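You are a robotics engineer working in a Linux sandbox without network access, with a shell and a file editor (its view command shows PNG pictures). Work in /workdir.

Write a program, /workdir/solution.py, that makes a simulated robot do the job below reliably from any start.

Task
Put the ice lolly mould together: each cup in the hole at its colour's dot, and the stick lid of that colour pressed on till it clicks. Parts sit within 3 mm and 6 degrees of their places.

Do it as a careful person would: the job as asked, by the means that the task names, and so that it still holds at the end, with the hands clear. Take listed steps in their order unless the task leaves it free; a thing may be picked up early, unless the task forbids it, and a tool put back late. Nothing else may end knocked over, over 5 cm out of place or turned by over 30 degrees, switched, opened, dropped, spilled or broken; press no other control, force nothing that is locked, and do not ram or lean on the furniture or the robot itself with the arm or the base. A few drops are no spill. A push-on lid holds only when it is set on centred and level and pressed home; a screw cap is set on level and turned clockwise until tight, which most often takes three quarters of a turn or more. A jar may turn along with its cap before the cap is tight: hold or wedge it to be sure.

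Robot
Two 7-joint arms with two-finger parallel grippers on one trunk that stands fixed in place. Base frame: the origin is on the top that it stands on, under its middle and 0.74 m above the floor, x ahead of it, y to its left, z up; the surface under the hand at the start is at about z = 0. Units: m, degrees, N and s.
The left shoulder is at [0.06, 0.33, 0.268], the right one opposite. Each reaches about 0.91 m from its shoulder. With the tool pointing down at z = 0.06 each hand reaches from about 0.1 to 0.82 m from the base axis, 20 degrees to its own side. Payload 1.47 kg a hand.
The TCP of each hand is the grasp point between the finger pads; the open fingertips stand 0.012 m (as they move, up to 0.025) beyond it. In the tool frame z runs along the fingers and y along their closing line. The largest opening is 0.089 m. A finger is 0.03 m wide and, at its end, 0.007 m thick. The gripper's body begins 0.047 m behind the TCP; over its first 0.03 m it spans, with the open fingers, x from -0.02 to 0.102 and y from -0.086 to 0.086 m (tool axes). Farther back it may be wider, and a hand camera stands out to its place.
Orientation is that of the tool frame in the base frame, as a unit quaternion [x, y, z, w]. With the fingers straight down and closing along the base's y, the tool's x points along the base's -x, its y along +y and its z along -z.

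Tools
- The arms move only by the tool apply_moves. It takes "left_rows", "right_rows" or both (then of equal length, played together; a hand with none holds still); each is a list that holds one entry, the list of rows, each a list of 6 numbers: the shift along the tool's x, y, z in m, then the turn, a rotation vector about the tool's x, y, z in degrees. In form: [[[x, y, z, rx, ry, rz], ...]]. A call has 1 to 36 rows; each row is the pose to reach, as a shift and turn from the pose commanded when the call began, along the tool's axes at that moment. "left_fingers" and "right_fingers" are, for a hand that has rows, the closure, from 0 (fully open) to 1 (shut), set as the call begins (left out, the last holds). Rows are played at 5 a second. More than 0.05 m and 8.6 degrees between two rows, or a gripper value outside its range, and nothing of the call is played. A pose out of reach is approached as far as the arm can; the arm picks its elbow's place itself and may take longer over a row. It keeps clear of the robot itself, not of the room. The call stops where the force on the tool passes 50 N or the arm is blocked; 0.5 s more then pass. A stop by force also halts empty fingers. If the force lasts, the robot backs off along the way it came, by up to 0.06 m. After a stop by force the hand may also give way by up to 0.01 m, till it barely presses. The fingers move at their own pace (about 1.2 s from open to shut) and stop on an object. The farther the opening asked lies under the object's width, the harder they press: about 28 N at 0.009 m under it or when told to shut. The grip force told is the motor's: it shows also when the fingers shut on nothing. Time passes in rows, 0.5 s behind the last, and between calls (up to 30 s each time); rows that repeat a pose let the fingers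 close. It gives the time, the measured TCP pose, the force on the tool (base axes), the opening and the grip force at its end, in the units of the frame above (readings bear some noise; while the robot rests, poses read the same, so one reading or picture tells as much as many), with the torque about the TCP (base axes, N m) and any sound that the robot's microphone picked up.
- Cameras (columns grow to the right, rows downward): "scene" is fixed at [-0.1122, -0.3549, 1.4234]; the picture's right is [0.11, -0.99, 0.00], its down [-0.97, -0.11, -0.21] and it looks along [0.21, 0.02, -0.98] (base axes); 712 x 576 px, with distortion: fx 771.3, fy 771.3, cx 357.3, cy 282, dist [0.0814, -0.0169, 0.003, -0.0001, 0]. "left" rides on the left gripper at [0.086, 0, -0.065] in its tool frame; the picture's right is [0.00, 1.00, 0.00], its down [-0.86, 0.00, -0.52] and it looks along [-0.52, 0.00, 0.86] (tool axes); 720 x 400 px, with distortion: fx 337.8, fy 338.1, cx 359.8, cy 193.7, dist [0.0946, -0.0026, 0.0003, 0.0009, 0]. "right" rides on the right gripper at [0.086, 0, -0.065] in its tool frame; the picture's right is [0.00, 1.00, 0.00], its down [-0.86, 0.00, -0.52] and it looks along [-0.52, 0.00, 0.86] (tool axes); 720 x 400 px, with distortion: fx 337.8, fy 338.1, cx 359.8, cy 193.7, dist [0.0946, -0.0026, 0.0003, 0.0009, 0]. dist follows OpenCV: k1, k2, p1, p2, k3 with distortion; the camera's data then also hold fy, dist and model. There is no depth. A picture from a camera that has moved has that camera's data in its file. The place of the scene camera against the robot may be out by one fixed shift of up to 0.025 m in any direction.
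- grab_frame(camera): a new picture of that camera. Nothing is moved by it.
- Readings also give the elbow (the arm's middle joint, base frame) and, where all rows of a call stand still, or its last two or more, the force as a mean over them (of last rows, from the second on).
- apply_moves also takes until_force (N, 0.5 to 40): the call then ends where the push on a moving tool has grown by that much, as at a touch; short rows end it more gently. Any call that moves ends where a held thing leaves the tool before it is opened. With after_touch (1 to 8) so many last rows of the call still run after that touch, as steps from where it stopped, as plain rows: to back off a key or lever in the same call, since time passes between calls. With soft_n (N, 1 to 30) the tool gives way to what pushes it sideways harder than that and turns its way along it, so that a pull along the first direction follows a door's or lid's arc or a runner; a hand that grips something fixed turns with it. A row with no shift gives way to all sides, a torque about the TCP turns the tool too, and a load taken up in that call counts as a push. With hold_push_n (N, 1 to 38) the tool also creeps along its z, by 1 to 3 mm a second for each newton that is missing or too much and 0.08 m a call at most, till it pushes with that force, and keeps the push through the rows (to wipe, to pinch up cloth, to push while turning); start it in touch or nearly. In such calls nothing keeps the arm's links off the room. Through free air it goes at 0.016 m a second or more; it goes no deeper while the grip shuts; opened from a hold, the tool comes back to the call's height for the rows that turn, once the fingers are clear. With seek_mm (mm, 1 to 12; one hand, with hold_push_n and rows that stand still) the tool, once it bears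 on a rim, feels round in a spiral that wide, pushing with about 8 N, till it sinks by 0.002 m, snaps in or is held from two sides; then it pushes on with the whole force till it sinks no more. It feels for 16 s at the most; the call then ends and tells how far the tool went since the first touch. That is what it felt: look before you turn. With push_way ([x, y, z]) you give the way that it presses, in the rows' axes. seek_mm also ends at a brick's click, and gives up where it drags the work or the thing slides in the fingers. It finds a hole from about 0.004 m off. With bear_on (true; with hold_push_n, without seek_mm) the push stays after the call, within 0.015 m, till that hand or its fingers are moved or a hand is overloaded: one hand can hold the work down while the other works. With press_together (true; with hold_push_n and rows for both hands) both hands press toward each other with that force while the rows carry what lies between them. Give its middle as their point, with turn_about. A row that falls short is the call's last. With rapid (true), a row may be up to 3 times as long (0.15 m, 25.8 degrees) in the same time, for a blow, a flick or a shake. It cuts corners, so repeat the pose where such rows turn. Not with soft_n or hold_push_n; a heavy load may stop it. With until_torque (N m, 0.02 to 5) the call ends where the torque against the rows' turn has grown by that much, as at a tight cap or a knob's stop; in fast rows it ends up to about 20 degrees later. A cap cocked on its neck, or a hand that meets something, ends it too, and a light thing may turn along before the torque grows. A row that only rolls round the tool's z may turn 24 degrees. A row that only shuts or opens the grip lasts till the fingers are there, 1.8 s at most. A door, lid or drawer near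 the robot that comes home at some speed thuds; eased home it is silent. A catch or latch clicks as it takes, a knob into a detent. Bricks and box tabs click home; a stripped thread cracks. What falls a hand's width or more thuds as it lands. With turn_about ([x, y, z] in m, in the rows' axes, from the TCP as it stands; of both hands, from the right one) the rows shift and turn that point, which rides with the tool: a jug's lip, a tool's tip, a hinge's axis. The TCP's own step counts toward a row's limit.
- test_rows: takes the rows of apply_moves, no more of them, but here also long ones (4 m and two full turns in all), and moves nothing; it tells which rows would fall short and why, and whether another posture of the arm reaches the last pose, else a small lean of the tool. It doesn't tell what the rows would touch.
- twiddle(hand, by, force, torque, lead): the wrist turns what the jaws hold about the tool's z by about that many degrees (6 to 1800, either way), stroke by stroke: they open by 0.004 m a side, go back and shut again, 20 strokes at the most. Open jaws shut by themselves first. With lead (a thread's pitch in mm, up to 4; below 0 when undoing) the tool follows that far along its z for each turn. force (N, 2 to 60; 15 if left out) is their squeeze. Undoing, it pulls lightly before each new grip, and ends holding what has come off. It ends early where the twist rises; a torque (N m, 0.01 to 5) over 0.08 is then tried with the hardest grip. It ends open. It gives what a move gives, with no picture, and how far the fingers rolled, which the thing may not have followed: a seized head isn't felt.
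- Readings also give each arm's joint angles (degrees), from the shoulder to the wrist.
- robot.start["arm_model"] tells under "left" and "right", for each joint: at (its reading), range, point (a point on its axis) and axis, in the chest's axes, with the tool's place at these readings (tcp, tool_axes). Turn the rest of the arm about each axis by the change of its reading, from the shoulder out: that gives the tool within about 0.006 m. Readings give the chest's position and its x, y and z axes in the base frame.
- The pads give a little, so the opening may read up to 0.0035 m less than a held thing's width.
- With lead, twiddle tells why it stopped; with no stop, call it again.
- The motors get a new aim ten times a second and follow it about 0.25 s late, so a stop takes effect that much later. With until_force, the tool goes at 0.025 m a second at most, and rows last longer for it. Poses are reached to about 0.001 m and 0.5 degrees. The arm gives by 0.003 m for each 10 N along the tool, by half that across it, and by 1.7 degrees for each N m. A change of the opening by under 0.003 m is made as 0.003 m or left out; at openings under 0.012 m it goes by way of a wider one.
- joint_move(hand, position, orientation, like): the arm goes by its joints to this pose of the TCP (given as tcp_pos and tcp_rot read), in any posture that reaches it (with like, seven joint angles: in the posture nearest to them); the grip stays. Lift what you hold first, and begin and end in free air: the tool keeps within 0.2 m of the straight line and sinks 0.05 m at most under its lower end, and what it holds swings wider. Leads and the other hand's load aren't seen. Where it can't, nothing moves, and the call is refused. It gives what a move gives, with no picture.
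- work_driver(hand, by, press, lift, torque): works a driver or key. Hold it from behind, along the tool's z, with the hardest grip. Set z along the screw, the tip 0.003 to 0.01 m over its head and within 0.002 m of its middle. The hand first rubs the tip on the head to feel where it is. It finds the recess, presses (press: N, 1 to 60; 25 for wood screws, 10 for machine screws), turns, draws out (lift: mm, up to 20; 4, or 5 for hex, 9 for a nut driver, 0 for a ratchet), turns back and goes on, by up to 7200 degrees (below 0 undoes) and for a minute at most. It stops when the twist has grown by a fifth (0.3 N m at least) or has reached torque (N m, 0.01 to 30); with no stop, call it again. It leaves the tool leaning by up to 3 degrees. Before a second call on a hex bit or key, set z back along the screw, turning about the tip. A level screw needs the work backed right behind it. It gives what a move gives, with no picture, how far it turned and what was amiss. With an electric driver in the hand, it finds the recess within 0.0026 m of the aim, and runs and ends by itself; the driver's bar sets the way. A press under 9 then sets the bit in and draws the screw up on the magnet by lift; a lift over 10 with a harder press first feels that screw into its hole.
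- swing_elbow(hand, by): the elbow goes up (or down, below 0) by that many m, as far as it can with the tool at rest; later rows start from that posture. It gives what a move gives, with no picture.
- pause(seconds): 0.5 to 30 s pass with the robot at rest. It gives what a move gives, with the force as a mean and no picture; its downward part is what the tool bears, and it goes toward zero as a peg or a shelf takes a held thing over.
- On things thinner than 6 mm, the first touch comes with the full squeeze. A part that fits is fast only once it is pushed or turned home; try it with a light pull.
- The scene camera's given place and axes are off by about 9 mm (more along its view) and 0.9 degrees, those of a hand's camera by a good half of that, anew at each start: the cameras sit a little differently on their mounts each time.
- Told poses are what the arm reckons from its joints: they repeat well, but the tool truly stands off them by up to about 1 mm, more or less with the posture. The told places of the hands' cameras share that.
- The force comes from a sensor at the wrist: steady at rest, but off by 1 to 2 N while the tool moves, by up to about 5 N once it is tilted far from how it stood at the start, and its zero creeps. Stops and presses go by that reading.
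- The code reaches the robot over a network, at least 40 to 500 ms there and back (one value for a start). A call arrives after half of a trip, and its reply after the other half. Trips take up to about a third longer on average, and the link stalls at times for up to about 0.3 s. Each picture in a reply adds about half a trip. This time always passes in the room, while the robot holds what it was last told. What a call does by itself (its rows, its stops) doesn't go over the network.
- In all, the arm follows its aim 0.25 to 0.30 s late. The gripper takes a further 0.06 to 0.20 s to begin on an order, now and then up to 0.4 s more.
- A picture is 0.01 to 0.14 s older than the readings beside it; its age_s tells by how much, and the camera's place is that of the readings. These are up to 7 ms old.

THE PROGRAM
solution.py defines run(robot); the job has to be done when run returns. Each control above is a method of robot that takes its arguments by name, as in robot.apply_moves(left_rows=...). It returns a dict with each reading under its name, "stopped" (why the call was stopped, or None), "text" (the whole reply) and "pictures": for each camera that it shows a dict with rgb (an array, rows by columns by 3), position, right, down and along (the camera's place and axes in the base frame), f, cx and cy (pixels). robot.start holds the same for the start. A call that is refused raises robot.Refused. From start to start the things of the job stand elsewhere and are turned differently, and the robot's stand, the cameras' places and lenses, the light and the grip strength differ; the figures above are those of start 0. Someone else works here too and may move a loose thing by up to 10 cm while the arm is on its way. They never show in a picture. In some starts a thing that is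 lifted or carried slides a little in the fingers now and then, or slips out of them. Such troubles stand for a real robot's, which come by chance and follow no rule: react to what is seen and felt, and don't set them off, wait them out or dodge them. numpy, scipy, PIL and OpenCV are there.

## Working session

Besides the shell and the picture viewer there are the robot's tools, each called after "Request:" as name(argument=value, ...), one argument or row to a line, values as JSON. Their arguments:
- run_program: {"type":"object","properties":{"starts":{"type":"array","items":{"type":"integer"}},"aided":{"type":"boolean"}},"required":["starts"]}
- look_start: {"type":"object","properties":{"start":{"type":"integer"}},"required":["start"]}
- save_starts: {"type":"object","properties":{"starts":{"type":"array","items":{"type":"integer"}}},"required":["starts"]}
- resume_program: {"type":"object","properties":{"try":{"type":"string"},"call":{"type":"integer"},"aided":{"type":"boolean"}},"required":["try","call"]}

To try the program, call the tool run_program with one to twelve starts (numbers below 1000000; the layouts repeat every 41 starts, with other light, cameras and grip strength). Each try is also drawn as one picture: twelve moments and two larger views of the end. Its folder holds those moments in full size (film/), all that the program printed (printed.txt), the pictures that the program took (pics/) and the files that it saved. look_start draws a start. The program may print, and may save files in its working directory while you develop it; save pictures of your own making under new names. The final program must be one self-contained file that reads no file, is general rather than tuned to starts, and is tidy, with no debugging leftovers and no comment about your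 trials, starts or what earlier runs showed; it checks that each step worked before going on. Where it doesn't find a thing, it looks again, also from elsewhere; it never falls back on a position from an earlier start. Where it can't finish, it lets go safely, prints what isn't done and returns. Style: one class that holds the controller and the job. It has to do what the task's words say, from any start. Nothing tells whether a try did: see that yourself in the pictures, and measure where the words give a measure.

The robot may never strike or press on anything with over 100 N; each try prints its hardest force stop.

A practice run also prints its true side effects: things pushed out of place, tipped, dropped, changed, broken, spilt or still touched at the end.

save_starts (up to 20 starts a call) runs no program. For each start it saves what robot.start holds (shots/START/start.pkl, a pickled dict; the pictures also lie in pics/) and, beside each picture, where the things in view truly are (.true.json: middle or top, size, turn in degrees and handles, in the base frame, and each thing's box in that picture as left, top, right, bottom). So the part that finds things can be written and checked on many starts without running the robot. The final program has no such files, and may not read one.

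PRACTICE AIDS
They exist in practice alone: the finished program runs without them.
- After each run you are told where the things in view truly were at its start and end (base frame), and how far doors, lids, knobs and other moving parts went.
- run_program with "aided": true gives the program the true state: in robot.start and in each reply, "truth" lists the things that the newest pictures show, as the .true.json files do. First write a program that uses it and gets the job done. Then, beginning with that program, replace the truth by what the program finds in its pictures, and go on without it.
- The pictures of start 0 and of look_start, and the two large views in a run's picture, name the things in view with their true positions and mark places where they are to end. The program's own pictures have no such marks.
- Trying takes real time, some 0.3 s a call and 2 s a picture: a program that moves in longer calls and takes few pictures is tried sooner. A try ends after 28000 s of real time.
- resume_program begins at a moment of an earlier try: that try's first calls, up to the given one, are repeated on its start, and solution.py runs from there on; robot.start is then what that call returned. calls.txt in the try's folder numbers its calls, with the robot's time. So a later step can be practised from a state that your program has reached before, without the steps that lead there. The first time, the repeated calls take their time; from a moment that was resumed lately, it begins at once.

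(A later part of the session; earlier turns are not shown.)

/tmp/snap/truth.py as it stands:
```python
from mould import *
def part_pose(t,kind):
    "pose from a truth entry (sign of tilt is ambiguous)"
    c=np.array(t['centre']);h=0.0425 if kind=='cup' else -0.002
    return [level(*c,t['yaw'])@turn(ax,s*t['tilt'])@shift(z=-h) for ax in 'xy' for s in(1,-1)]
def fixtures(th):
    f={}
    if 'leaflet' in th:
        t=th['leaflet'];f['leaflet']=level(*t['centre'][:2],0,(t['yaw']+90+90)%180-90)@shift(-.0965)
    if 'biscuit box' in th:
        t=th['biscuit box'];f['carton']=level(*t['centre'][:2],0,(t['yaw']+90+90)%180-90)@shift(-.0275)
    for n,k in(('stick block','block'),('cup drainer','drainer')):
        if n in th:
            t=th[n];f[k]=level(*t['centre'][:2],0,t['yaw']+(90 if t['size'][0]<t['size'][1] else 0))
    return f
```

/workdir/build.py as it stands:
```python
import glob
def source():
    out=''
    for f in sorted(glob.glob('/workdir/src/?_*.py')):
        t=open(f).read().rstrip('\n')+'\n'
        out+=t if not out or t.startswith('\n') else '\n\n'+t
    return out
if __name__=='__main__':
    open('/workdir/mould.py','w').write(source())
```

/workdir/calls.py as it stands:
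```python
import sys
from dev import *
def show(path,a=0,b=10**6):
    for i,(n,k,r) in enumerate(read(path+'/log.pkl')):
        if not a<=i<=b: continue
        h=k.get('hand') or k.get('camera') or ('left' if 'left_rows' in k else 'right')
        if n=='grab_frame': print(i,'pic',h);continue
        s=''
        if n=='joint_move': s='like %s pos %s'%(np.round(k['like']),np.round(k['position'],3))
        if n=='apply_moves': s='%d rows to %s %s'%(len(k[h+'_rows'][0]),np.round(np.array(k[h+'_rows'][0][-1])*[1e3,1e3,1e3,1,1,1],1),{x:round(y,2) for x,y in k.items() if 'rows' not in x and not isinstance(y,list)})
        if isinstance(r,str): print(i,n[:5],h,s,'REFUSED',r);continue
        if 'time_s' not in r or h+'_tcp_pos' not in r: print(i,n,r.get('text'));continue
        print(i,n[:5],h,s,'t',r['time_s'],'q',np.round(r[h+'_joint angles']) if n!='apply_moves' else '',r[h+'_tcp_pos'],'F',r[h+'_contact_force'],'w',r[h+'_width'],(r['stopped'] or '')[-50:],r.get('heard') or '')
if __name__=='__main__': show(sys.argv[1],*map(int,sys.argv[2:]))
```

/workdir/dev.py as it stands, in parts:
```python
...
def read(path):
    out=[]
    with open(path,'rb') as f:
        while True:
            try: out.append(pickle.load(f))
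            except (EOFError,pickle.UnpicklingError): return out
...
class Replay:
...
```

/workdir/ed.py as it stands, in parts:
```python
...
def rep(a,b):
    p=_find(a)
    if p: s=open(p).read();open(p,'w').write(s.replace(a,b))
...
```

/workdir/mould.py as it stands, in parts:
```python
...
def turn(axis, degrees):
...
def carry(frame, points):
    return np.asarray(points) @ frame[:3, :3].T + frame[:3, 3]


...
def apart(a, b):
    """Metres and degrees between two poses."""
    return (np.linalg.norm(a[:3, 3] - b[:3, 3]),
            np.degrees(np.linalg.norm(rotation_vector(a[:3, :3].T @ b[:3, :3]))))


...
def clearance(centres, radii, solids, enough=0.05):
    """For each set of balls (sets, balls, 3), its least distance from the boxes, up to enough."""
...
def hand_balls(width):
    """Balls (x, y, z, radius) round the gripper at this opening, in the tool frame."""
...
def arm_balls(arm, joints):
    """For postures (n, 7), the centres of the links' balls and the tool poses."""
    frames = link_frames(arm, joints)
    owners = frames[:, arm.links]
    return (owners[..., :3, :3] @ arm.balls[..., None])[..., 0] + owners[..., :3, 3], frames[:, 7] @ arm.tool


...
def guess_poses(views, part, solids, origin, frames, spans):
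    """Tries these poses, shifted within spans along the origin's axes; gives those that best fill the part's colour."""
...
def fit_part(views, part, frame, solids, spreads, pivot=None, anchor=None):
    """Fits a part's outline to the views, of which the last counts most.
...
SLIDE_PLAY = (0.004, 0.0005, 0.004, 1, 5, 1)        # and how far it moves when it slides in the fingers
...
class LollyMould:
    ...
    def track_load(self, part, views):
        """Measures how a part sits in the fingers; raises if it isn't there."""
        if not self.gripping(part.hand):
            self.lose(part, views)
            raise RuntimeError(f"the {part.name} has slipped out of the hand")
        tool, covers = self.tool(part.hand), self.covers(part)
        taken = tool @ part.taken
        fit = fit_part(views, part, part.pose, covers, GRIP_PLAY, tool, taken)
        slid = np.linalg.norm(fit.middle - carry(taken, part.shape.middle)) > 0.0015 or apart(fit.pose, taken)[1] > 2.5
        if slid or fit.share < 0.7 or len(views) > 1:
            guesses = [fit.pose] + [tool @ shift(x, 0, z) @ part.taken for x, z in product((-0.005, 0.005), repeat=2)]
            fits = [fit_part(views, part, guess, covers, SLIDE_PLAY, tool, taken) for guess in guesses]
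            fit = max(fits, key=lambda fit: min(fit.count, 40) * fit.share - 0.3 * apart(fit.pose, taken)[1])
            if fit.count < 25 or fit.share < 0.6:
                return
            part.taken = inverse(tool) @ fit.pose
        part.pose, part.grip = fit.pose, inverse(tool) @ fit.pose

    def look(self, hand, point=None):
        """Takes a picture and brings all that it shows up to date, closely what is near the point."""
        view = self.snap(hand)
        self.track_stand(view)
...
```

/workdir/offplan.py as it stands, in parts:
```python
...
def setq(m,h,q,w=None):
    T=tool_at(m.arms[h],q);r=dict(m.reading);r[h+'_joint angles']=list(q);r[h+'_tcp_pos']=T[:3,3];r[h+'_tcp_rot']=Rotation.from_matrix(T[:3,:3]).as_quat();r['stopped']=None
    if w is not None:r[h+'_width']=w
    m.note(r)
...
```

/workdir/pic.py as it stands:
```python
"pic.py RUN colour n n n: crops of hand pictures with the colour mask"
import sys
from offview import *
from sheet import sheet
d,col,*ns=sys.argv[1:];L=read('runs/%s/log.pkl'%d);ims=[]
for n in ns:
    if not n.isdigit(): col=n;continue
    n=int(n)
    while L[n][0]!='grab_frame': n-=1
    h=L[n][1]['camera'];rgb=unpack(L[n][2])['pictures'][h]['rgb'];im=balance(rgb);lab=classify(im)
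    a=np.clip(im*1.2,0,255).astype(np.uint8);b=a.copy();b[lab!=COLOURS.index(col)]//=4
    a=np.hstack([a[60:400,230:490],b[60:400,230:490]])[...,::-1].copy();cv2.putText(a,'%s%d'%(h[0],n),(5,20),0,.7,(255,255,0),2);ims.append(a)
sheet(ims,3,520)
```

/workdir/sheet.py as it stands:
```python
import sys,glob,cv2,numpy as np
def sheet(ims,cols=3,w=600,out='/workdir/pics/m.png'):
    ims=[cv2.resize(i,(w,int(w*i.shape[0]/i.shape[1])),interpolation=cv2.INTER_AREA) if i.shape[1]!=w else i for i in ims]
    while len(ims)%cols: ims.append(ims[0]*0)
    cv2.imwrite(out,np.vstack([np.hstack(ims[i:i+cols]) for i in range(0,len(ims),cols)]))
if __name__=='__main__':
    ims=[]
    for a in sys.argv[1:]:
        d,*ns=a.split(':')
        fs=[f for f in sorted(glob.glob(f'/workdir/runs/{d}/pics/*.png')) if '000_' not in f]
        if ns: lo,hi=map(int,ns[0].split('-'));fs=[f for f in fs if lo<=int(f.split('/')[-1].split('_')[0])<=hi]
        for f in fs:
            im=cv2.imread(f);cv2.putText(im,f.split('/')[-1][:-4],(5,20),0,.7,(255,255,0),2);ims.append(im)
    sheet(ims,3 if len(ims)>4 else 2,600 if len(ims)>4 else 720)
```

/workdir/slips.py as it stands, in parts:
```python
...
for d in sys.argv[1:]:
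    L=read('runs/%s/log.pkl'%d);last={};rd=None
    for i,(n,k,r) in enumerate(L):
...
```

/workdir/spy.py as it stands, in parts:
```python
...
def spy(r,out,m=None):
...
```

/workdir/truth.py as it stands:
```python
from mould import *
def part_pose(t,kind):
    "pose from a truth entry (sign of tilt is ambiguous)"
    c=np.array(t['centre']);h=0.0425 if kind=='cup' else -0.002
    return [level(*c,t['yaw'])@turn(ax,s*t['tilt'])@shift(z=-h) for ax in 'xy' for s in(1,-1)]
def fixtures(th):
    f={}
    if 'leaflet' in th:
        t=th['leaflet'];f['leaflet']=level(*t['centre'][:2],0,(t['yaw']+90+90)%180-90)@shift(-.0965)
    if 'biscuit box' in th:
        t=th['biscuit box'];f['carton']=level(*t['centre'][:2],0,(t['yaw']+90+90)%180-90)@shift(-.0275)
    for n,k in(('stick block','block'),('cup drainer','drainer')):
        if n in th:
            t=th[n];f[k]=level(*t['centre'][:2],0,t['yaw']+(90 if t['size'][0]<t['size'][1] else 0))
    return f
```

```bash
cd /workdir && cat offplan.py diag3.py | head -80; grep -l "robot's body" -r runs/*/calls.txt | head; python - <<'E'
from dev import *
import glob,re,collections
c=collections.Counter()
for d in sorted(glob.glob('runs/01[4-8]_*')):
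    try: L=read(d+'/log.pkl')
    except Exception as e: continue
    for n,(name,kw,r) in enumerate(L):
        t=r if isinstance(r,str) else r.get('text','')
        if isinstance(r,str): print(d,n,name,'REFUSED',t[:200]);continue
        for line in t.split('\n'):
            if 'out of reach' in line or 'meet' in line:
                h=line.split()[0]
                print(d,n,line[line.find(':'):][:130],r.get(h+'_joint angles'))
E
```

```text
import sys,time,os
os.environ['OMP_NUM_THREADS']='1';os.environ['OPENBLAS_NUM_THREADS']='1'
from truth import *
from stats import things
from util import load
np.set_printoptions(precision=2,suppress=True,linewidth=170)
class Fake:
    def __init__(s,i): s.start=load(i)
def setq(m,h,q,w=None):
    T=tool_at(m.arms[h],q);r=dict(m.reading);r[h+'_joint angles']=list(q);r[h+'_tcp_pos']=T[:3,3];r[h+'_tcp_rot']=Rotation.from_matrix(T[:3,:3]).as_quat();r['stopped']=None
    if w is not None:r[h+'_width']=w
    m.note(r)
def go(m,h,q,log):
    t=time.time();r=m.route(h,q);log.append('r%d%s'%(len(r)-1,'(%.0fs)'%(time.time()-t) if time.time()-t>1 else ''));setq(m,h,q)
def world(i):
    m=LollyMould(Fake(i));th=things(i);m.fixtures=fixtures(th);t=th['lolly stand'];m.stand=level(*t['centre'][:2],0,t['yaw']);m.holes=list(range(6))
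    ys=[]
    for (k,c),p in m.parts.items():
        t=th.get(COLOURS[c]+(' lolly cup' if k=='cup' else ' stick lid'))
        if not t: continue
        ys.append(t['centre'][1])
        c=part_pose(t,k);c=c[2:] if t['tilt']==114 else c[:2]
        S=m.solids(p);p.pose=max(c,key=lambda T:min(box_distances(carry(T,p.shape.skin),S[S[:,2]>0]).min(),.002)+1e-6*m.random.random())
    m.left_wall=max(.485,max(ys)+.16)
    return m
for i in map(int,sys.argv[1:] if __name__=="__main__" else []):
    t0=time.time();m=world(i);out=[];log=[]
    for h in HANDS[::-1]:
        try: go(m,h,PARKED[h],log)
        except RuntimeError as e: out.append('park '+str(e))
    for h in HANDS: setq(m,h,PARKED[h])
    for p in m.parts.values():
        if p.pose is None: continue
        try:
            on=m.onward_costs(p);pk=m.plan_pick(p,on);h=pk.hand
            s='%s %s:%s@%.0f c%.1f'%(p.name,h[0],pk.grasp.site,180-lean(pk.path[0]),pk.cost)
            setq(m,h,m.joints(h),pk.opening);go(m,h,pk.above,log)
            p.hand=h;p.grip=inverse(pk.grasp.tool);p.grasp=pk.grasp
            top=m.way_out(pk.path[0],pk.grasp.width,p,p.grip)[0][1];q,ok=solve_arm(m.arms[h],top[None],pk.above[None]);setq(m,h,q[0],pk.grasp.width)
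            for n in range(4):
                put=next(m.plan_seating(p.hand,p,[p.grip],p.grasp.width),None) if p.grasp.final else None
                if put:break
                ho=m.plan_handover(p,on);g=p.hand;t=OTHER[g];s+=' >%s:%s'%(t[0],ho.grasp.site)
                go(m,g,ho.meet,log);setq(m,t,m.joints(t),ho.grasp.width+.02);go(m,t,ho.wait,log)
                W=p.pose;p.hand=t;p.grasp=ho.grasp;p.grip=inverse(ho.grasp.tool)
                q,ok=solve_arm(m.arms[t],(W@ho.grasp.tool)[None],ho.wait[None]);setq(m,t,q[0],ho.grasp.width)
                q,ok=solve_arm(m.arms[g],(m.tool(g)@shift(z=-.075))[None],ho.meet[None]);setq(m,g,q[0])
                go(m,g,PARKED[g],log)
            h=p.hand;go(m,h,put.above,log);p.hand=None;p.pose=put.target;p.done=True
            if pk.cost>3.6 or s.count('>')>1 or(pk.cost>2 and '>' not in s): out.append(s)
        except RuntimeError as e:
            out.append('FAIL %s %s %s'%(p.name,e,p.pose[:3,3]));p.hand=None;p.pose=m.seat(p)
        for h in HANDS: setq(m,h,PARKED[h])
    print(i,'%.0fs'%(time.time()-t0),'; '.join(out),'|',' '.join(l for l in log if l not in('r1','r2')),flush=True)
from diag import *
t=time.time();S=build_shapes();print('build %.1f'%(time.time()-t),[(len(s.grasps),len(s.pinches)) for s in S.values()])
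for i,alt in ((2,0),(2,1),(31,0),(31,1),(5,0),(5,1),(17,3),(20,0),(27,2),(27,3),(32,0),(32,1),(3,0),(3,1)):
    m,p=case(i,alt);s='%d/%d'%(i,alt)
    for on in (m.onward_costs(p),None):
        t=time.time();pk=m.plan_pick(p,on)
        s+=' | %.0fs '%(time.time()-t)+('none' if not pk else '%s %s@%.0f c%.1f %s %s'%(pk.hand[0],pk.grasp.site,180-lean(pk.path[0]),pk.cost,'' if any(pk.grasp is g for g in p.shape.grasps) else 'pinch',pk.above.round().astype(int)))
    print(s)
runs/014_start0 446 joint_move REFUSED it found no way there; nothing moved
runs/017_start1 472 joint_move REFUSED it found no way there; nothing moved
runs/017_start1 488 joint_move REFUSED it found no way there; nothing moved
runs/017_start3 395 joint_move REFUSED it found no way there; nothing moved
runs/017_start8 403 joint_move REFUSED it found no way there; nothing moved
runs/017_start8 404 joint_move REFUSED it found no way there; nothing moved
runs/018_start2 415 : row 7 (row 7: the arm would meet the robot's body; short by 0.008 m and 0.0 degrees) [62.7, -38.1, -58.9, 171.2, -38.5, 68.2, -163.8]
runs/018_start2 425 : row 7 (row 7: the arm would meet the robot's body; short by 0.006 m and 0.0 degrees) [63.3, -38.8, -62.4, 171.4, -40.3, 67.7, -165.3]
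runs/018_start2 435 : row 7 (row 7: the arm would meet the robot's body; short by 0.005 m and 0.0 degrees) [66.8, -43.2, -67.5, 170.8, -44.2, 71.0, -162.3]
runs/018_start2 446 : row 7 (row 7: the arm would meet the robot's body; short by 0.003 m and 0.0 degrees) [67.9, -45.0, -67.9, 170.6, -45.4, 72.6, -160.3]
runs/018_start2 457 : row 7 (row 7: the arm would meet the robot's body; short by 0.004 m and 0.0 degrees) [67.2, -44.2, -68.7, 170.8, -45.2, 71.6, -162.1]
runs/018_start2 493 : row 8 (row 8: the arm would meet the robot's body; short by 0.008 m and 0.0 degrees) [67.4, -44.2, -69.4, 170.9, -45.9, 71.2, -162.1]
runs/018_start2 504 : row 7 (row 7: the arm would meet the robot's body; short by 0.005 m and 0.0 degrees) [69.0, -44.0, -69.0, 170.3, -45.3, 72.1, -160.4]
runs/018_start2 515 : row 8 (row 8: the arm would meet the robot's body; short by 0.006 m and 0.0 degrees) [67.5, -43.9, -68.4, 170.7, -45.1, 71.3, -161.6]
runs/018_start2 526 : row 7 (row 7: the arm would meet the robot's body; short by 0.004 m and 0.0 degrees) [67.3, -44.4, -66.7, 170.7, -44.5, 72.3, -160.1]
runs/018_start2 537 : row 7 (row 7: the arm would meet the robot's body; short by 0.006 m and 0.0 degrees) [67.3, -43.8, -65.8, 170.7, -43.9, 71.9, -160.4]
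runs/018_start2 573 : row 8 (row 8: the arm would meet the robot's body; short by 0.006 m and 0.0 degrees) [67.3, -44.5, -68.2, 170.7, -45.2, 71.9, -161.2]
runs/018_start2 584 : row 8 (row 8: the arm would meet the robot's body; short by 0.007 m and 0.0 degrees) [67.4, -44.7, -68.5, 170.7, -45.3, 72.1, -161.4]
runs/018_start2 595 : row 7 (row 7: the arm would meet the robot's body; short by 0.007 m and 0.0 degrees) [67.9, -44.6, -66.5, 170.4, -44.3, 72.9, -159.2]
runs/018_start2 606 : row 5 (row 5: the arm would meet the robot's body; short by 0.004 m and 0.0 degrees) [67.5, -43.3, -61.8, 170.2, -41.8, 73.1, -157.7]
runs/018_start2 624 : row 7 (row 7: the arm would meet the robot's body; short by 0.006 m and 0.0 degrees) [62.8, -38.8, -60.1, 171.2, -39.4, 68.5, -164.0]
runs/018_start20 91 : row 5 (row 5: the arm would meet the robot's body; short by 0.006 m and 0.0 degrees) [22.6, -38.3, -5.6, 178.8, 8.8, 53.7, 149.6]
runs/018_start31 445 joint_move REFUSED it found no way there; nothing moved
```

```bash
cd /workdir && python calls.py runs/018_start20 84 96 | cut -c1-260; sed -n 1,40p runs/018_start20/trace.txt; python - <<'E'
from offplan import *
from dev import read
def gaps(m,h,q,w):
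    arm=m.arms[h];links,tools=arm_balls(arm,np.array([q]));b=hand_balls(w);H=carry(tools[0],b[:,:3]);L=links[0]
    def mn(A,ra,B,rb):
        d=np.linalg.norm(A[:,None]-B,axis=2)-ra[:,None]-rb;i,j=np.unravel_index(d.argmin(),d.shape);return d.min(),i,j
    base=arm.links<3
    out=[]
    d,i,j=mn(H,b[:,3],L[base],arm.radii[base]);out.append('hand-base %.4f %s b%d'%(d,b[i,:3].round(3),j))
    for k in (4,5,6):
        s=arm.links==k
        for kb in (0,1,2):
            sb=arm.links==kb
            d,i,j=mn(L[s],arm.radii[s],L[sb],arm.radii[sb]);out.append('%d-%d %.3f'%(k,kb,d))
    out.append('mast %.3f'%clearance(H[None],b[:,3],MAST,1)[0])
    return ' '.join(out)
for run,ns in (('018_start2',(413,415,425,435,446,457,493,504,606)),('018_start20',(90,91))):
    L=read('runs/%s/log.pkl'%run);m=LollyMould(Record(start=L[0][2]))
    for n in ns:
        r=L[n][2]
        if 'right_width' not in r: continue
        print(n,gaps(m,'right',r['right_joint angles'],r['right_width']))
print(L[0][2]['arm_model']['right']['range'])
E
```

```text
84 apply right 2 rows to [0. 0. 0. 0. 0. 0.] {'right_fingers': 0.69} t 171.6 q  [0.2307, -0.2092, 0.19] F [0.3, 0.2, -0.1] w 0.028  
85 pic right
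86 apply right 2 rows to [-0.3 -0.3 -1.4 -0.8 -0.1  0.3] {'right_fingers': 0.69} t 173.9 q  [0.2322, -0.2096, 0.191] F [0.3, 0.1, -0.3] w 0.028  
87 apply right 10 rows to [-12.4 -22.4  85.9  -0.1  -0.   -0. ] {'until_force': 6} t 179.2 q  [0.2321, -0.2081, 0.1018] F [0.3, 0.3, -0.1] w 0.028  
88 pic right
89 apply right 10 rows to [ 1.6 -0.7 45.  -0.   0.   0. ] {'until_force': 4} t 182.4 q  [0.2184, -0.2054, 0.0585] F [0.3, 0.2, -0.1] w 0.028  
90 apply right 2 rows to [0. 0. 0. 0. 0. 0.] {'right_fingers': 0.99} t 184.1 q  [0.2183, -0.2055, 0.0584] F [0.3, 0.1, -0.2] w 0.0115  
91 apply right 6 rows to [ 52.6 -16.1   1.2   0.    0.    0. ] {} t 185.9 q  [0.1928, -0.2481, 0.0605] F [0.4, 0.3, -0.5] w 0.0115  
92 apply right 7 rows to [  25.3   35.8 -138.2    0.     0.     0. ] {} t 188.3 q  [0.1909, -0.2534, 0.2052] F [0.4, 0.1, 0.0] w 0.0 e tool; the commanded pose is now the measured one 
93 pic right
94 joint right like [-33. -40.   6. 128.   9.  91.  70.] pos [ 0.318 -0.419  0.369] t 192.6 q [-33. -40.   6. 128.   8.  91.  70.] [0.3183, -0.4192, 0.3691] F [-0.1, 0.1, -0.3] w 0.0  
95 joint right like [-65. -22.   0.  95.   0.  90.   0.] pos [ 0.224 -0.682  0.52 ] t 194.8 q [-62. -22.  -2.  95.  -1.  90.   1.] [0.2239, -0.6826, 0.5201] F [0.0, 0.3, -0.5] w 0.0  
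96 joint left like [ 31. -22.  -0. 108.  -0.  68.  74.] pos [0.449 0.1   0.464] t 197.2 q [ 29. -22.   1. 108.   1.  68.  74.] [0.4491, 0.0997, 0.4641] F [-0.5, 0.3, -0.1] w 0.0888  
   0    0  survey
  60   98   fit_mount right True [ 1.5 -0.5 -2.3]
  78  128   fit_mount left True [ 1.4 -8.9  5.5]
  78  128  work_on orange lid
  78  128   plan_pick orange lid right tip @16 o0.028 c1.7 e[-0.  -0.2 -1. ] t108/108 y0
  85  172   plan_pick orange lid right tip @17 o0.028 c0.9 e[-0.4 -0.2 -0.1] t108/108 y0
  90  184   take right orange lid tip w0.0115 e[ 0.3 -1.5  0.4] t108/107 y-1
  93  188    lose orange lid
  93  188   !! track_load orange lid the orange lid has slipped out of the hand
  93  188  !! work_on orange lid the orange lid has slipped out of the hand
  93  188  recover
  93  188  work_on red cup
  93  188   plan_pick red cup left neck @0 o0.044 c0.8 e[ 0.   0.3 -1.4] t0/0 y0
  93  188   plan_pick red cup left neck @0 o0.044 c0.8 e[ 0.   0.3 -1.4] t0/0 y0
  99  202   plan_pick red cup left neck @0 o0.044 c-0.1 e[-0.3  0.1 -0.9] t0/0 y-0
 104  212   take left red cup neck w0.0256 e[ 0.   0.  -0.7] t0/0 y0
 107  215   track_load red cup same n53 0.91 off [ 0.6 -0.3] ry-0 e[-0.6  0.6  0.3] t0/0 y1
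 111  224    track_load red cup same n50 0.91 off [-0.  -0.5] ry-0 e[-0.4 -0.2  0.6] t0/0 y1
 111  224   look_at_seat red cup stand [-0.1  0. ]
 111  224   insert red cup
 112  230    lower red cup 0.065 0.015 -> 0.0650 
 113  230     track_load red cup same n50 0.91 off [ 0.2 -0.4] ry-0 e[-0.7  0.1  0.3] t0/1 y-0
 113  230    look_at_seat red cup stand [-0.3  0.3]
 114  233    lower red cup 0.015 0.005 -> 0.0149 
 115  236    lower red cup -0.008 0.003 -> 0.0003 STOP
 120  242    let_go red cup True e[-0.7  0.6 -0.5] t0/0 y0
 120  242  work_on yellow cup
 120  242   plan_pick yellow cup right neck @0 o0.044 c0.9 e[ 0.2  0.3 -0.6] t0/0 y0
 120  242   plan_pick yellow cup right neck @0 o0.044 c0.9 e[ 0.2  0.3 -0.6] t0/0 y0
 128  258   plan_pick yellow cup right neck @1 o0.044 c0.2 e[ 0.5  0.  -0.1] t1/0 y-0
 133  268   take right yellow cup neck w0.0256 e[ 0. -0. -0.] t1/0 y-0
 136  271   track_load yellow cup same n65 0.91 off [0.9 0.6] ry-1 e[0.1 0.2 0.6] t0/0 y0
 139  276    track_load yellow cup same n64 0.93 off [0.6 0.5] ry-1 e[-0.6 -0.1 -0. ] t0/0 y1
 139  276   look_at_seat yellow cup stand [0.1 0.1]
 139  276   insert yellow cup
 140  282    lower yellow cup 0.065 0.015 -> 0.0655 
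 141  282     track_load yellow cup same n64 0.93 off [0.8 0.7] ry-1 e[-0.3 -0.3  0.8] t0/0 y0
 141  282    look_at_seat yellow cup stand [ 0.1 -0.1]
 142  285    lower yellow cup 0.015 0.005 -> 0.0146 
 143  288    lower yellow cup -0.008 0.003 -> 0.0005 STOP
413 hand-base 0.0327 [ 0.091  0.    -0.081] b4 4-0 0.228 4-1 0.123 4-2 0.045 5-0 0.187 5-1 0.101 5-2 0.079 6-0 0.151 6-1 0.082 6-2 0.149 mast 0.072
415 hand-base 0.0208 [ 0.091  0.    -0.081] b3 4-0 0.217 4-1 0.112 4-2 0.045 5-0 0.163 5-1 0.087 5-2 0.069 6-0 0.123 6-1 0.062 6-2 0.134 mast 0.044
425 hand-base 0.0215 [ 0.091  0.    -0.081] b3 4-0 0.215 4-1 0.112 4-2 0.045 5-0 0.161 5-1 0.086 5-2 0.069 6-0 0.119 6-1 0.060 6-2 0.134 mast 0.040
435 hand-base 0.0217 [ 0.091  0.    -0.081] b3 4-0 0.212 4-1 0.113 4-2 0.045 5-0 0.164 5-1 0.088 5-2 0.071 6-0 0.121 6-1 0.062 6-2 0.139 mast 0.040
446 hand-base 0.0216 [ 0.091  0.    -0.081] b3 4-0 0.212 4-1 0.114 4-2 0.045 5-0 0.166 5-1 0.089 5-2 0.072 6-0 0.122 6-1 0.063 6-2 0.139 mast 0.042
457 hand-base 0.0216 [ 0.091  0.    -0.081] b3 4-0 0.211 4-1 0.113 4-2 0.045 5-0 0.164 5-1 0.088 5-2 0.071 6-0 0.120 6-1 0.062 6-2 0.139 mast 0.038
493 hand-base 0.0220 [ 0.091  0.    -0.081] b3 4-0 0.210 4-1 0.113 4-2 0.045 5-0 0.163 5-1 0.088 5-2 0.071 6-0 0.118 6-1 0.061 6-2 0.138 mast 0.037
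504 hand-base 0.0222 [ 0.091  0.    -0.081] b3 4-0 0.212 4-1 0.115 4-2 0.045 5-0 0.166 5-1 0.090 5-2 0.072 6-0 0.122 6-1 0.064 6-2 0.140 mast 0.040
606 hand-base 0.0214 [ 0.091  0.    -0.081] b3 4-0 0.217 4-1 0.115 4-2 0.045 5-0 0.172 5-1 0.091 5-2 0.072 6-0 0.130 6-1 0.066 6-2 0.140 mast 0.051
90 hand-base 0.0584 [ 0.091  0.    -0.081] b3 4-0 0.228 4-1 0.114 4-2 0.045 5-0 0.130 5-1 0.071 5-2 0.060 6-0 0.134 6-1 0.073 6-2 0.093 mast 0.121
91 hand-base 0.0217 [ 0.091  0.    -0.081] b3 4-0 0.212 4-1 0.094 4-2 0.033 5-0 0.110 5-1 0.042 5-2 0.039 6-0 0.110 6-1 0.039 6-2 0.059 mast 0.078
[[-175.0, 175.0], [-116.0, 118.0], [-175.0, 175.0], [-3.0, 181.0], [-175.0, 175.0], [-95.0, 178.0], [-175.0, 175.0]]
```

```bash
cd /workdir && grep -A4 -E "take .* (stick|tip|top|edges|foot|rim) " runs/01[78]_*/trace.txt | cut -c1-170 | grep -v "missed" | head -70; python calls.py runs/018_start20 306 317 | cut -c1-220
```

```text
runs/017_start0/trace.txt: 390  687   take right red lid stick w0.0109 e[-0.7  0.7  0. ] t108/108 y-0
runs/017_start0/trace.txt- 393  691   track_load red lid same n16 0.71 off [0.2 0.1] ry1 e[-1.1  0.1  0.5] t108/108 y-0
runs/017_start0/trace.txt- 393  691   hand_over red lid
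runs/017_start0/trace.txt- 401  701    track_load red lid SLID n96 0.91 off [-0.6  1. ] ry-0 e[ 0.1 -0.6 -0.6] t77/77 y-1
runs/017_start0/trace.txt- 403  704    track_load red lid SLID n180 0.92 off [-0.5  1.1] ry-0 e[ 0.1 -0.6 -0.7] t77/77 y-1
--
runs/017_start0/trace.txt: 525  892    take left green lid stick w0.0038 e[0.4 0.  0. ] t84/84 y1
runs/017_start0/trace.txt- 531  903    track_load green lid same n74 0.90 off [-0.5 -1.5] ry-1 e[ 0.6  0.8 -0.1] t84/84 y1
runs/017_start0/trace.txt- 531  903   hand_over green lid
runs/017_start0/trace.txt- 537  913    track_load green lid SLID n182 0.90 off [-0.  -0.8] ry-0 e[-0.5 -1.   0.6] t77/78 y-1
runs/017_start0/trace.txt- 539  916    track_load green lid SLID n264 0.93 off [-0.4 -1. ] ry-0 e[-0.9 -0.7  0.7] t77/78 y-1
--
runs/017_start1/trace.txt: 465  767   take right green lid stick w0.0108 e[ 0.5  0.3 -0.2] t108/108 y-0
runs/017_start1/trace.txt- 468  770   track_load green lid same n103 0.77 off [0.5 0.1] ry1 e[ 0.3 -1.2  0.5] t107/108 y-1
runs/017_start1/trace.txt- 468  770   hand_over green lid
runs/017_start1/trace.txt- 478  784    track_load green lid SLID n159 0.82 off [1.7 2.3] ry-2 e[-0.4  0.4 -0.5] t145/146 y-0
runs/017_start1/trace.txt- 480  786    track_load green lid SLID n209 0.84 off [1.5 2.2] ry-2 e[-0.4  0.7 -0.2] t145/146 y-0
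--
runs/017_start3/trace.txt: 372  739   take left red lid stick w0.0107 e[-0.6 -0.5 -0.7] t108/108 y1
runs/017_start3/trace.txt- 375  743   track_load red lid POOR n0 0.00 off [ 0.  -0.1] ry0 e[-0.3 -0.6 -0.1] t108/108 y0
runs/017_start3/trace.txt- 375  743   hand_over red lid
runs/017_start3/trace.txt- 384  760    track_load red lid SLID n79 0.92 off [-0.5 -0.4] ry0 e[-0.5 -0.2  0.6] t78/77 y-1
runs/017_start3/trace.txt- 386  763    track_load red lid SLID n168 0.92 off [-0.1 -0.1] ry-1 e[-0.4 -0.1  0.6] t77/77 y-2
--
runs/017_start3/trace.txt: 552 1104   take right green lid stick w0.0107 e[ 0.1  1.1 -0.4] t108/107 y-0
runs/017_start3/trace.txt- 555 1108   track_load green lid same n27 0.84 off [0.6 1. ] ry0 e[1.2 1.5 0.3] t108/107 y-0
runs/017_start3/trace.txt- 555 1108   hand_over green lid
runs/017_start3/trace.txt- 561 1119    track_load green lid SLID n102 0.88 off [-0.2 -0.5] ry-0 e[-0.6 -1.7  1.3] t85/85 y-1
runs/017_start3/trace.txt- 563 1122    track_load green lid SLID n183 0.94 off [-0.3 -0.7] ry-0 e[-0.5 -2.   1.5] t85/85 y-1
--
runs/018_start17/trace.txt:  86  168   take left orange lid tip w0.0039 e[ 1.1 -2.3  0.4] t118/117 y1
runs/018_start17/trace.txt-  89  171   track_load orange lid POOR n0 0.00 off [0.1 0.1] ry0 e[-4.5 10.9 15.9] t118/148 y-0
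runs/018_start17/trace.txt-  89  171   set_down orange lid
runs/018_start17/trace.txt-  92  177    track_load orange lid POOR n0 0.00 off [0.1 0.1] ry0 e[-11.1  -0.   16.2] t116/146 y-0
runs/018_start17/trace.txt-  93  184    lower orange lid 0.020 0.010 -> 0.0279 STOP
--
runs/018_start17/trace.txt: 396  700   take right orange lid stick w0.0039 e[ 1.1  0.1 -1. ] t117/117 y-2
runs/018_start17/trace.txt- 399  704   track_load orange lid SLID n98 0.82 off [ 1.1 -1.1] ry1 e[0.  0.2 0.4] t117/117 y1
runs/018_start17/trace.txt- 399  704   hand_over orange lid
runs/018_start17/trace.txt- 407  715    track_load orange lid SLID n178 0.95 off [ 1.7 -0.3] ry1 e[ 0.7 -0.8 -0.3] t69/70 y-2
runs/018_start17/trace.txt- 409  718    track_load orange lid SLID n260 0.97 off [1.5 0.1] ry2 e[ 1.  -1.1 -0.5] t69/70 y-2
--
runs/018_start20/trace.txt:  90  184   take right orange lid tip w0.0115 e[ 0.3 -1.5  0.4] t108/107 y-1
runs/018_start20/trace.txt-  93  188    lose orange lid
runs/018_start20/trace.txt-  93  188   !! track_load orange lid the orange lid has slipped out of the hand
runs/018_start20/trace.txt-  93  188  !! work_on orange lid the orange lid has slipped out of the hand
runs/018_start20/trace.txt-  93  188  recover
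--
runs/018_start20/trace.txt: 308  578   take right blue lid stick w0.0109 e[-0.5  0.  -0.7] t108/108 y0
runs/018_start20/trace.txt- 311  582   track_load blue lid same n100 0.82 off [ 0.4 -0.4] ry1 e[-0.  -0.   0.3] t107/108 y-0
runs/018_start20/trace.txt- 311  582   hand_over blue lid
runs/018_start20/trace.txt- 317  590    track_load blue lid POOR n172 0.13 off [ 0.4 -0.4] ry1 e[-3.6 -7.2 16.7] t70/112 y-1
runs/018_start20/trace.txt- 319  593    track_load blue lid POOR n242 0.12 off [ 0.4 -0.4] ry1 e[-3.6 -7.2 16.6] t70/112 y-0
--
runs/018_start20/trace.txt: 564 1048   take right green lid stick w0.0109 e[-0.2  0.5 -2. ] t108/108 y0
runs/018_start20/trace.txt- 567 1051   track_load green lid POOR n0 0.00 off [-0.1  0.1] ry0 e[-0.4  0.2 -1.3] t108/108 y0
runs/018_start20/trace.txt- 567 1051   hand_over green lid
runs/018_start20/trace.txt- 573 1060    track_load green lid SLID n74 0.90 off [ 0.1 -0.8] ry-0 e[ 0.1 -0.1 -0.1] t62/62 y-1
runs/018_start20/trace.txt- 575 1063    track_load green lid SLID n179 0.95 off [-0. -1.] ry-0 e[ 0.1 -0.   0.1] t62/62 y-2
--
runs/018_start20/trace.txt: 614 1134   take right orange lid stick w0.0040 e[-0.4  1.2  0. ] t114/114 y0
runs/018_start20/trace.txt- 617 1139   track_load orange lid same n94 0.92 off [ 0.3 -0.6] ry-1 e[-0.8  0.7  0.7] t115/114 y0
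runs/018_start20/trace.txt- 617 1139   hand_over orange lid
runs/018_start20/trace.txt- 623 1148    track_load orange lid SLID n174 0.94 off [ 1.6 -1.2] ry-2 e[-0.2  0.8  0.1] t64/62 y0
runs/018_start20/trace.txt- 625 1151    track_load orange lid SLID n260 0.95 off [ 0.9 -1.5] ry-2 e[-0.6  0.2  0. ] t65/62 y1
--
runs/018_start27/trace.txt:  78  173   take right green lid tip w0.0038 e[-0.1 -0.6  0.3] t117/117 y-1
runs/018_start27/trace.txt-  81  177   track_load green lid same n92 0.84 off [-0.1 -0.8] ry1 e[ 0.1 -0.8  1.3] t116/117 y-0
runs/018_start27/trace.txt-  81  177   set_down green lid
runs/018_start27/trace.txt-  84  182    track_load green lid same n82 0.90 off [ 0.  -0.7] ry1 e[-0.9 -0.1  1.7] t116/117 y0
306 pic right
307 apply right 10 rows to [ 0.6  0.6 44.9  1.8 -0.   0.3] {'until_force': 4} t 576.5 q  [0.162, -0.4517, 0.0416] F [0.5, 0.1, 0.1] w 0.0285  
308 apply right 2 rows to [0. 0. 0. 0. 0. 0.] {'right_fingers': 0.99} t 578.2 q  [0.1619, -0.4516, 0.0414] F [0.6, 0.1, 0.2] w 0.0109  
309 apply right 5 rows to [-12.4  -0.  -38.    0.    0.    0. ] {} t 579.9 q  [0.1617, -0.4512, 0.0816] F [0.6, 0.1, -0.3] w 0.0109  
310 apply right 6 rows to [ -34.9   -0.  -107.3   -0.1    0.1    0. ] {} t 581.9 q  [0.1619, -0.4513, 0.1949] F [0.3, 0.4, -0.3] w 0.0109  
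311 pic right
312 joint right like [ 18. -35. -17. 150.  -4.  64.  -9.] pos [ 0.357 -0.314  0.212] t 584.5 q [ 18. -35. -17. 150.  -3.  64. -10.] [0.3573, -0.3137, 0.2119] F [0.3, 0.0, -0.2] w 0.0109  
313 joint right like [ 40. -12.  -1. 143.  15.  33. -38.] pos [ 0.394 -0.034  0.19 ] t 586.0 q [ 40. -12.  -1. 143.  15.  32. -38.] [0.3942, -0.0339, 0.19] F [0.4, 0.1, 0.2] w 0.0109  
314 apply left 2 rows to [0. 0. 0. 0. 0. 0.] {'left_fingers': 0.71} t 587.5 q  [0.4486, 0.3095, 0.7377] F [-0.1, 0.8, -0.2] w 0.0264  
315 joint left like [  5.  15.  -2. 117.  61.  92. -46.] pos [0.452 0.09  0.227] t 589.6 q [  4.  16.  -1. 117.  61.  92. -46.] [0.4516, 0.0898, 0.2266] F [0.3, 2.4, -1.1] w 0.0264  
316 pic right
317 pic left
```

```bash
cd /workdir && python pic.py 018_start20 blue 306 311 316 317 319 356 && ls -la pics/m.png
```

```text
-rw-r--r-- 1 agent agent 1494424 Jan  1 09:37 pics/m.png
```

View /workdir/pics/m.png

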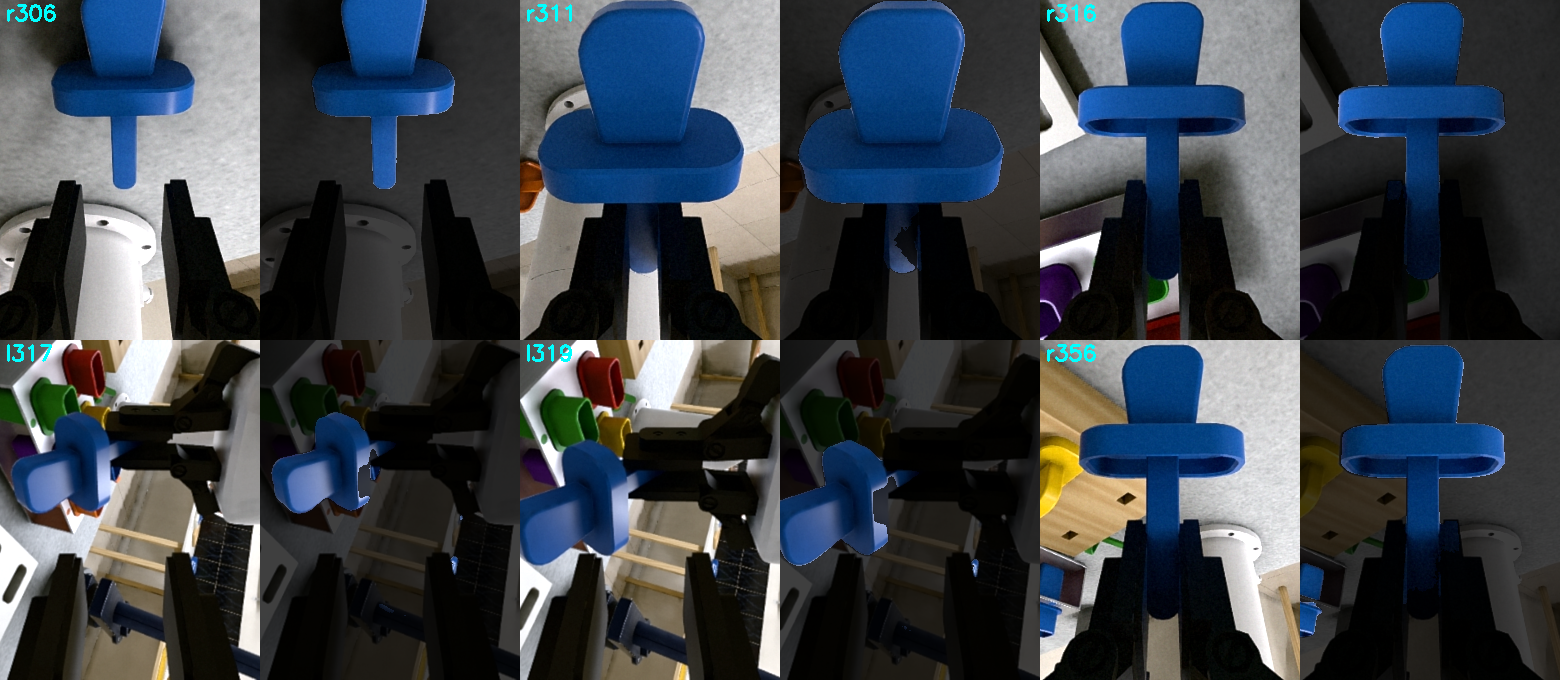

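```bash
cd /workdir && cat ed.py && cat > /tmp/e3.py <<'E'
from ed import *
rep('''            fit = max(fits, key=lambda fit: min(fit.count, 40) * fit.share - 0.3 * apart(fit.pose, taken)[1])
            if fit.count < 25 or fit.share < 0.6:
                return
''','''            fit = max(fits, key=lambda fit: min(fit.count, 40) * fit.share - 0.3 * apart(fit.pose, taken)[1])
            if fit.count < 25 or fit.share < 0.6:
                swings = np.array([turn("y", angle) @ part.taken for angle in range(-90, 91, 10)])
                fit = max((fit_part(views, part, guess, covers, SLIDE_PLAY, tool)
                           for guess in guess_poses(views, part, covers, tool, swings, (0.02, 0, 0.02))),
                          key=merit, default=fit)
                if fit.count < 50 or fit.share < 0.72:
                    return
''')
E
PYTHONPATH=. python /tmp/e3.py && python build.py && cat > rp.py <<'E'
"rp.py RUN [upto]: replays a run's log through the present program, tracing to stdout"
import sys,os
os.environ['OMP_NUM_THREADS']='1';os.environ['OPENBLAS_NUM_THREADS']='1'
from spy import *
r=Replay('runs/%s/log.pkl'%sys.argv[1])
if len(sys.argv)>2: r.log=r.log[:int(sys.argv[2])+1]
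m=spy(r,sys.stdout)
try: m.run()
except End as e: print(e)
E
(timeout 570 python rp.py 018_start20 320 > /tmp/r20.txt 2>&1 &  timeout 570 python rp.py 018_start17 100 > /tmp/r17.txt 2>&1; wait); tail -8 /tmp/r20.txt; tail -12 /tmp/r17.txt
```

```text
import glob
def _find(a):
    hits=[p for p in sorted(glob.glob('/workdir/src/?_*.py')) for _ in range(open(p).read().count(a))]
    if len(hits)!=1: print('EDIT FAILED',len(hits),repr(a[:70]));return None
    return hits[0]
def rep(a,b):
    p=_find(a)
    if p: s=open(p).read();open(p,'w').write(s.replace(a,b))
def between(start,end,new):
    "replace from start up to (not including) end"
    p=_find(start)
    if p:
        s=open(p).read();i=s.index(start);j=s.find(end,i+len(start)) if end else len(s)
        if j<0: print('EDIT FAILED end',end);return
        open(p,'w').write(s[:i]+new+s[j:])
 299  558   plan_pick blue lid right stick @18 o0.028 c3.5 e[-0.  -0.2 -0.5] t108/108 y1
 299  558   plan_pick blue lid right stick @18 o0.028 c3.5 e[-0.  -0.2 -0.5] t108/108 y1
 303  566   plan_pick blue lid right stick @18 o0.028 c2.6 e[-0.3 -0.3 -0.5] t108/108 y1
 308  578   take right blue lid stick w0.0109 e[-0.5  0.  -0.7] t108/108 y0
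 311  582   track_load blue lid same n100 0.82 off [ 0.4 -0.4] ry1 e[-0.  -0.   0.3] t107/108 y-0
 311  582   hand_over blue lid
 317  590    track_load blue lid SLID n207 0.91 off [17.6  3.5] ry-42 e[-0.8 -0.4 -0.1] t113/112 y-1
diverged at 319: joint_move for grab_frame
  86  168   take left orange lid tip w0.0039 e[ 1.1 -2.3  0.4] t118/117 y1
  89  171   track_load orange lid POOR n0 0.00 off [0.1 0.1] ry0 e[-4.5 10.9 15.9] t118/148 y-0
  89  171   set_down orange lid
  92  177    track_load orange lid POOR n0 0.00 off [0.1 0.1] ry0 e[-11.1  -0.   16.2] t116/146 y-0
  93  184    lower orange lid 0.020 0.010 -> 0.0279 STOP
  94  186    lower orange lid -0.010 0.004 -> 0.0276 STOP
  99  192     lose orange lid
  99  192    let_go orange lid False e[ 1.7 -1.   0.1] t117/117 y-0
  99  192  work_on red cup
  99  192   plan_pick red cup left neck @0 o0.044 c0.8 e[ 0.4 -0.2 -0.4] t0/0 y0
  99  192   plan_pick red cup left neck @0 o0.044 c0.8 e[ 0.4 -0.2 -0.4] t0/0 y0
end of log
```

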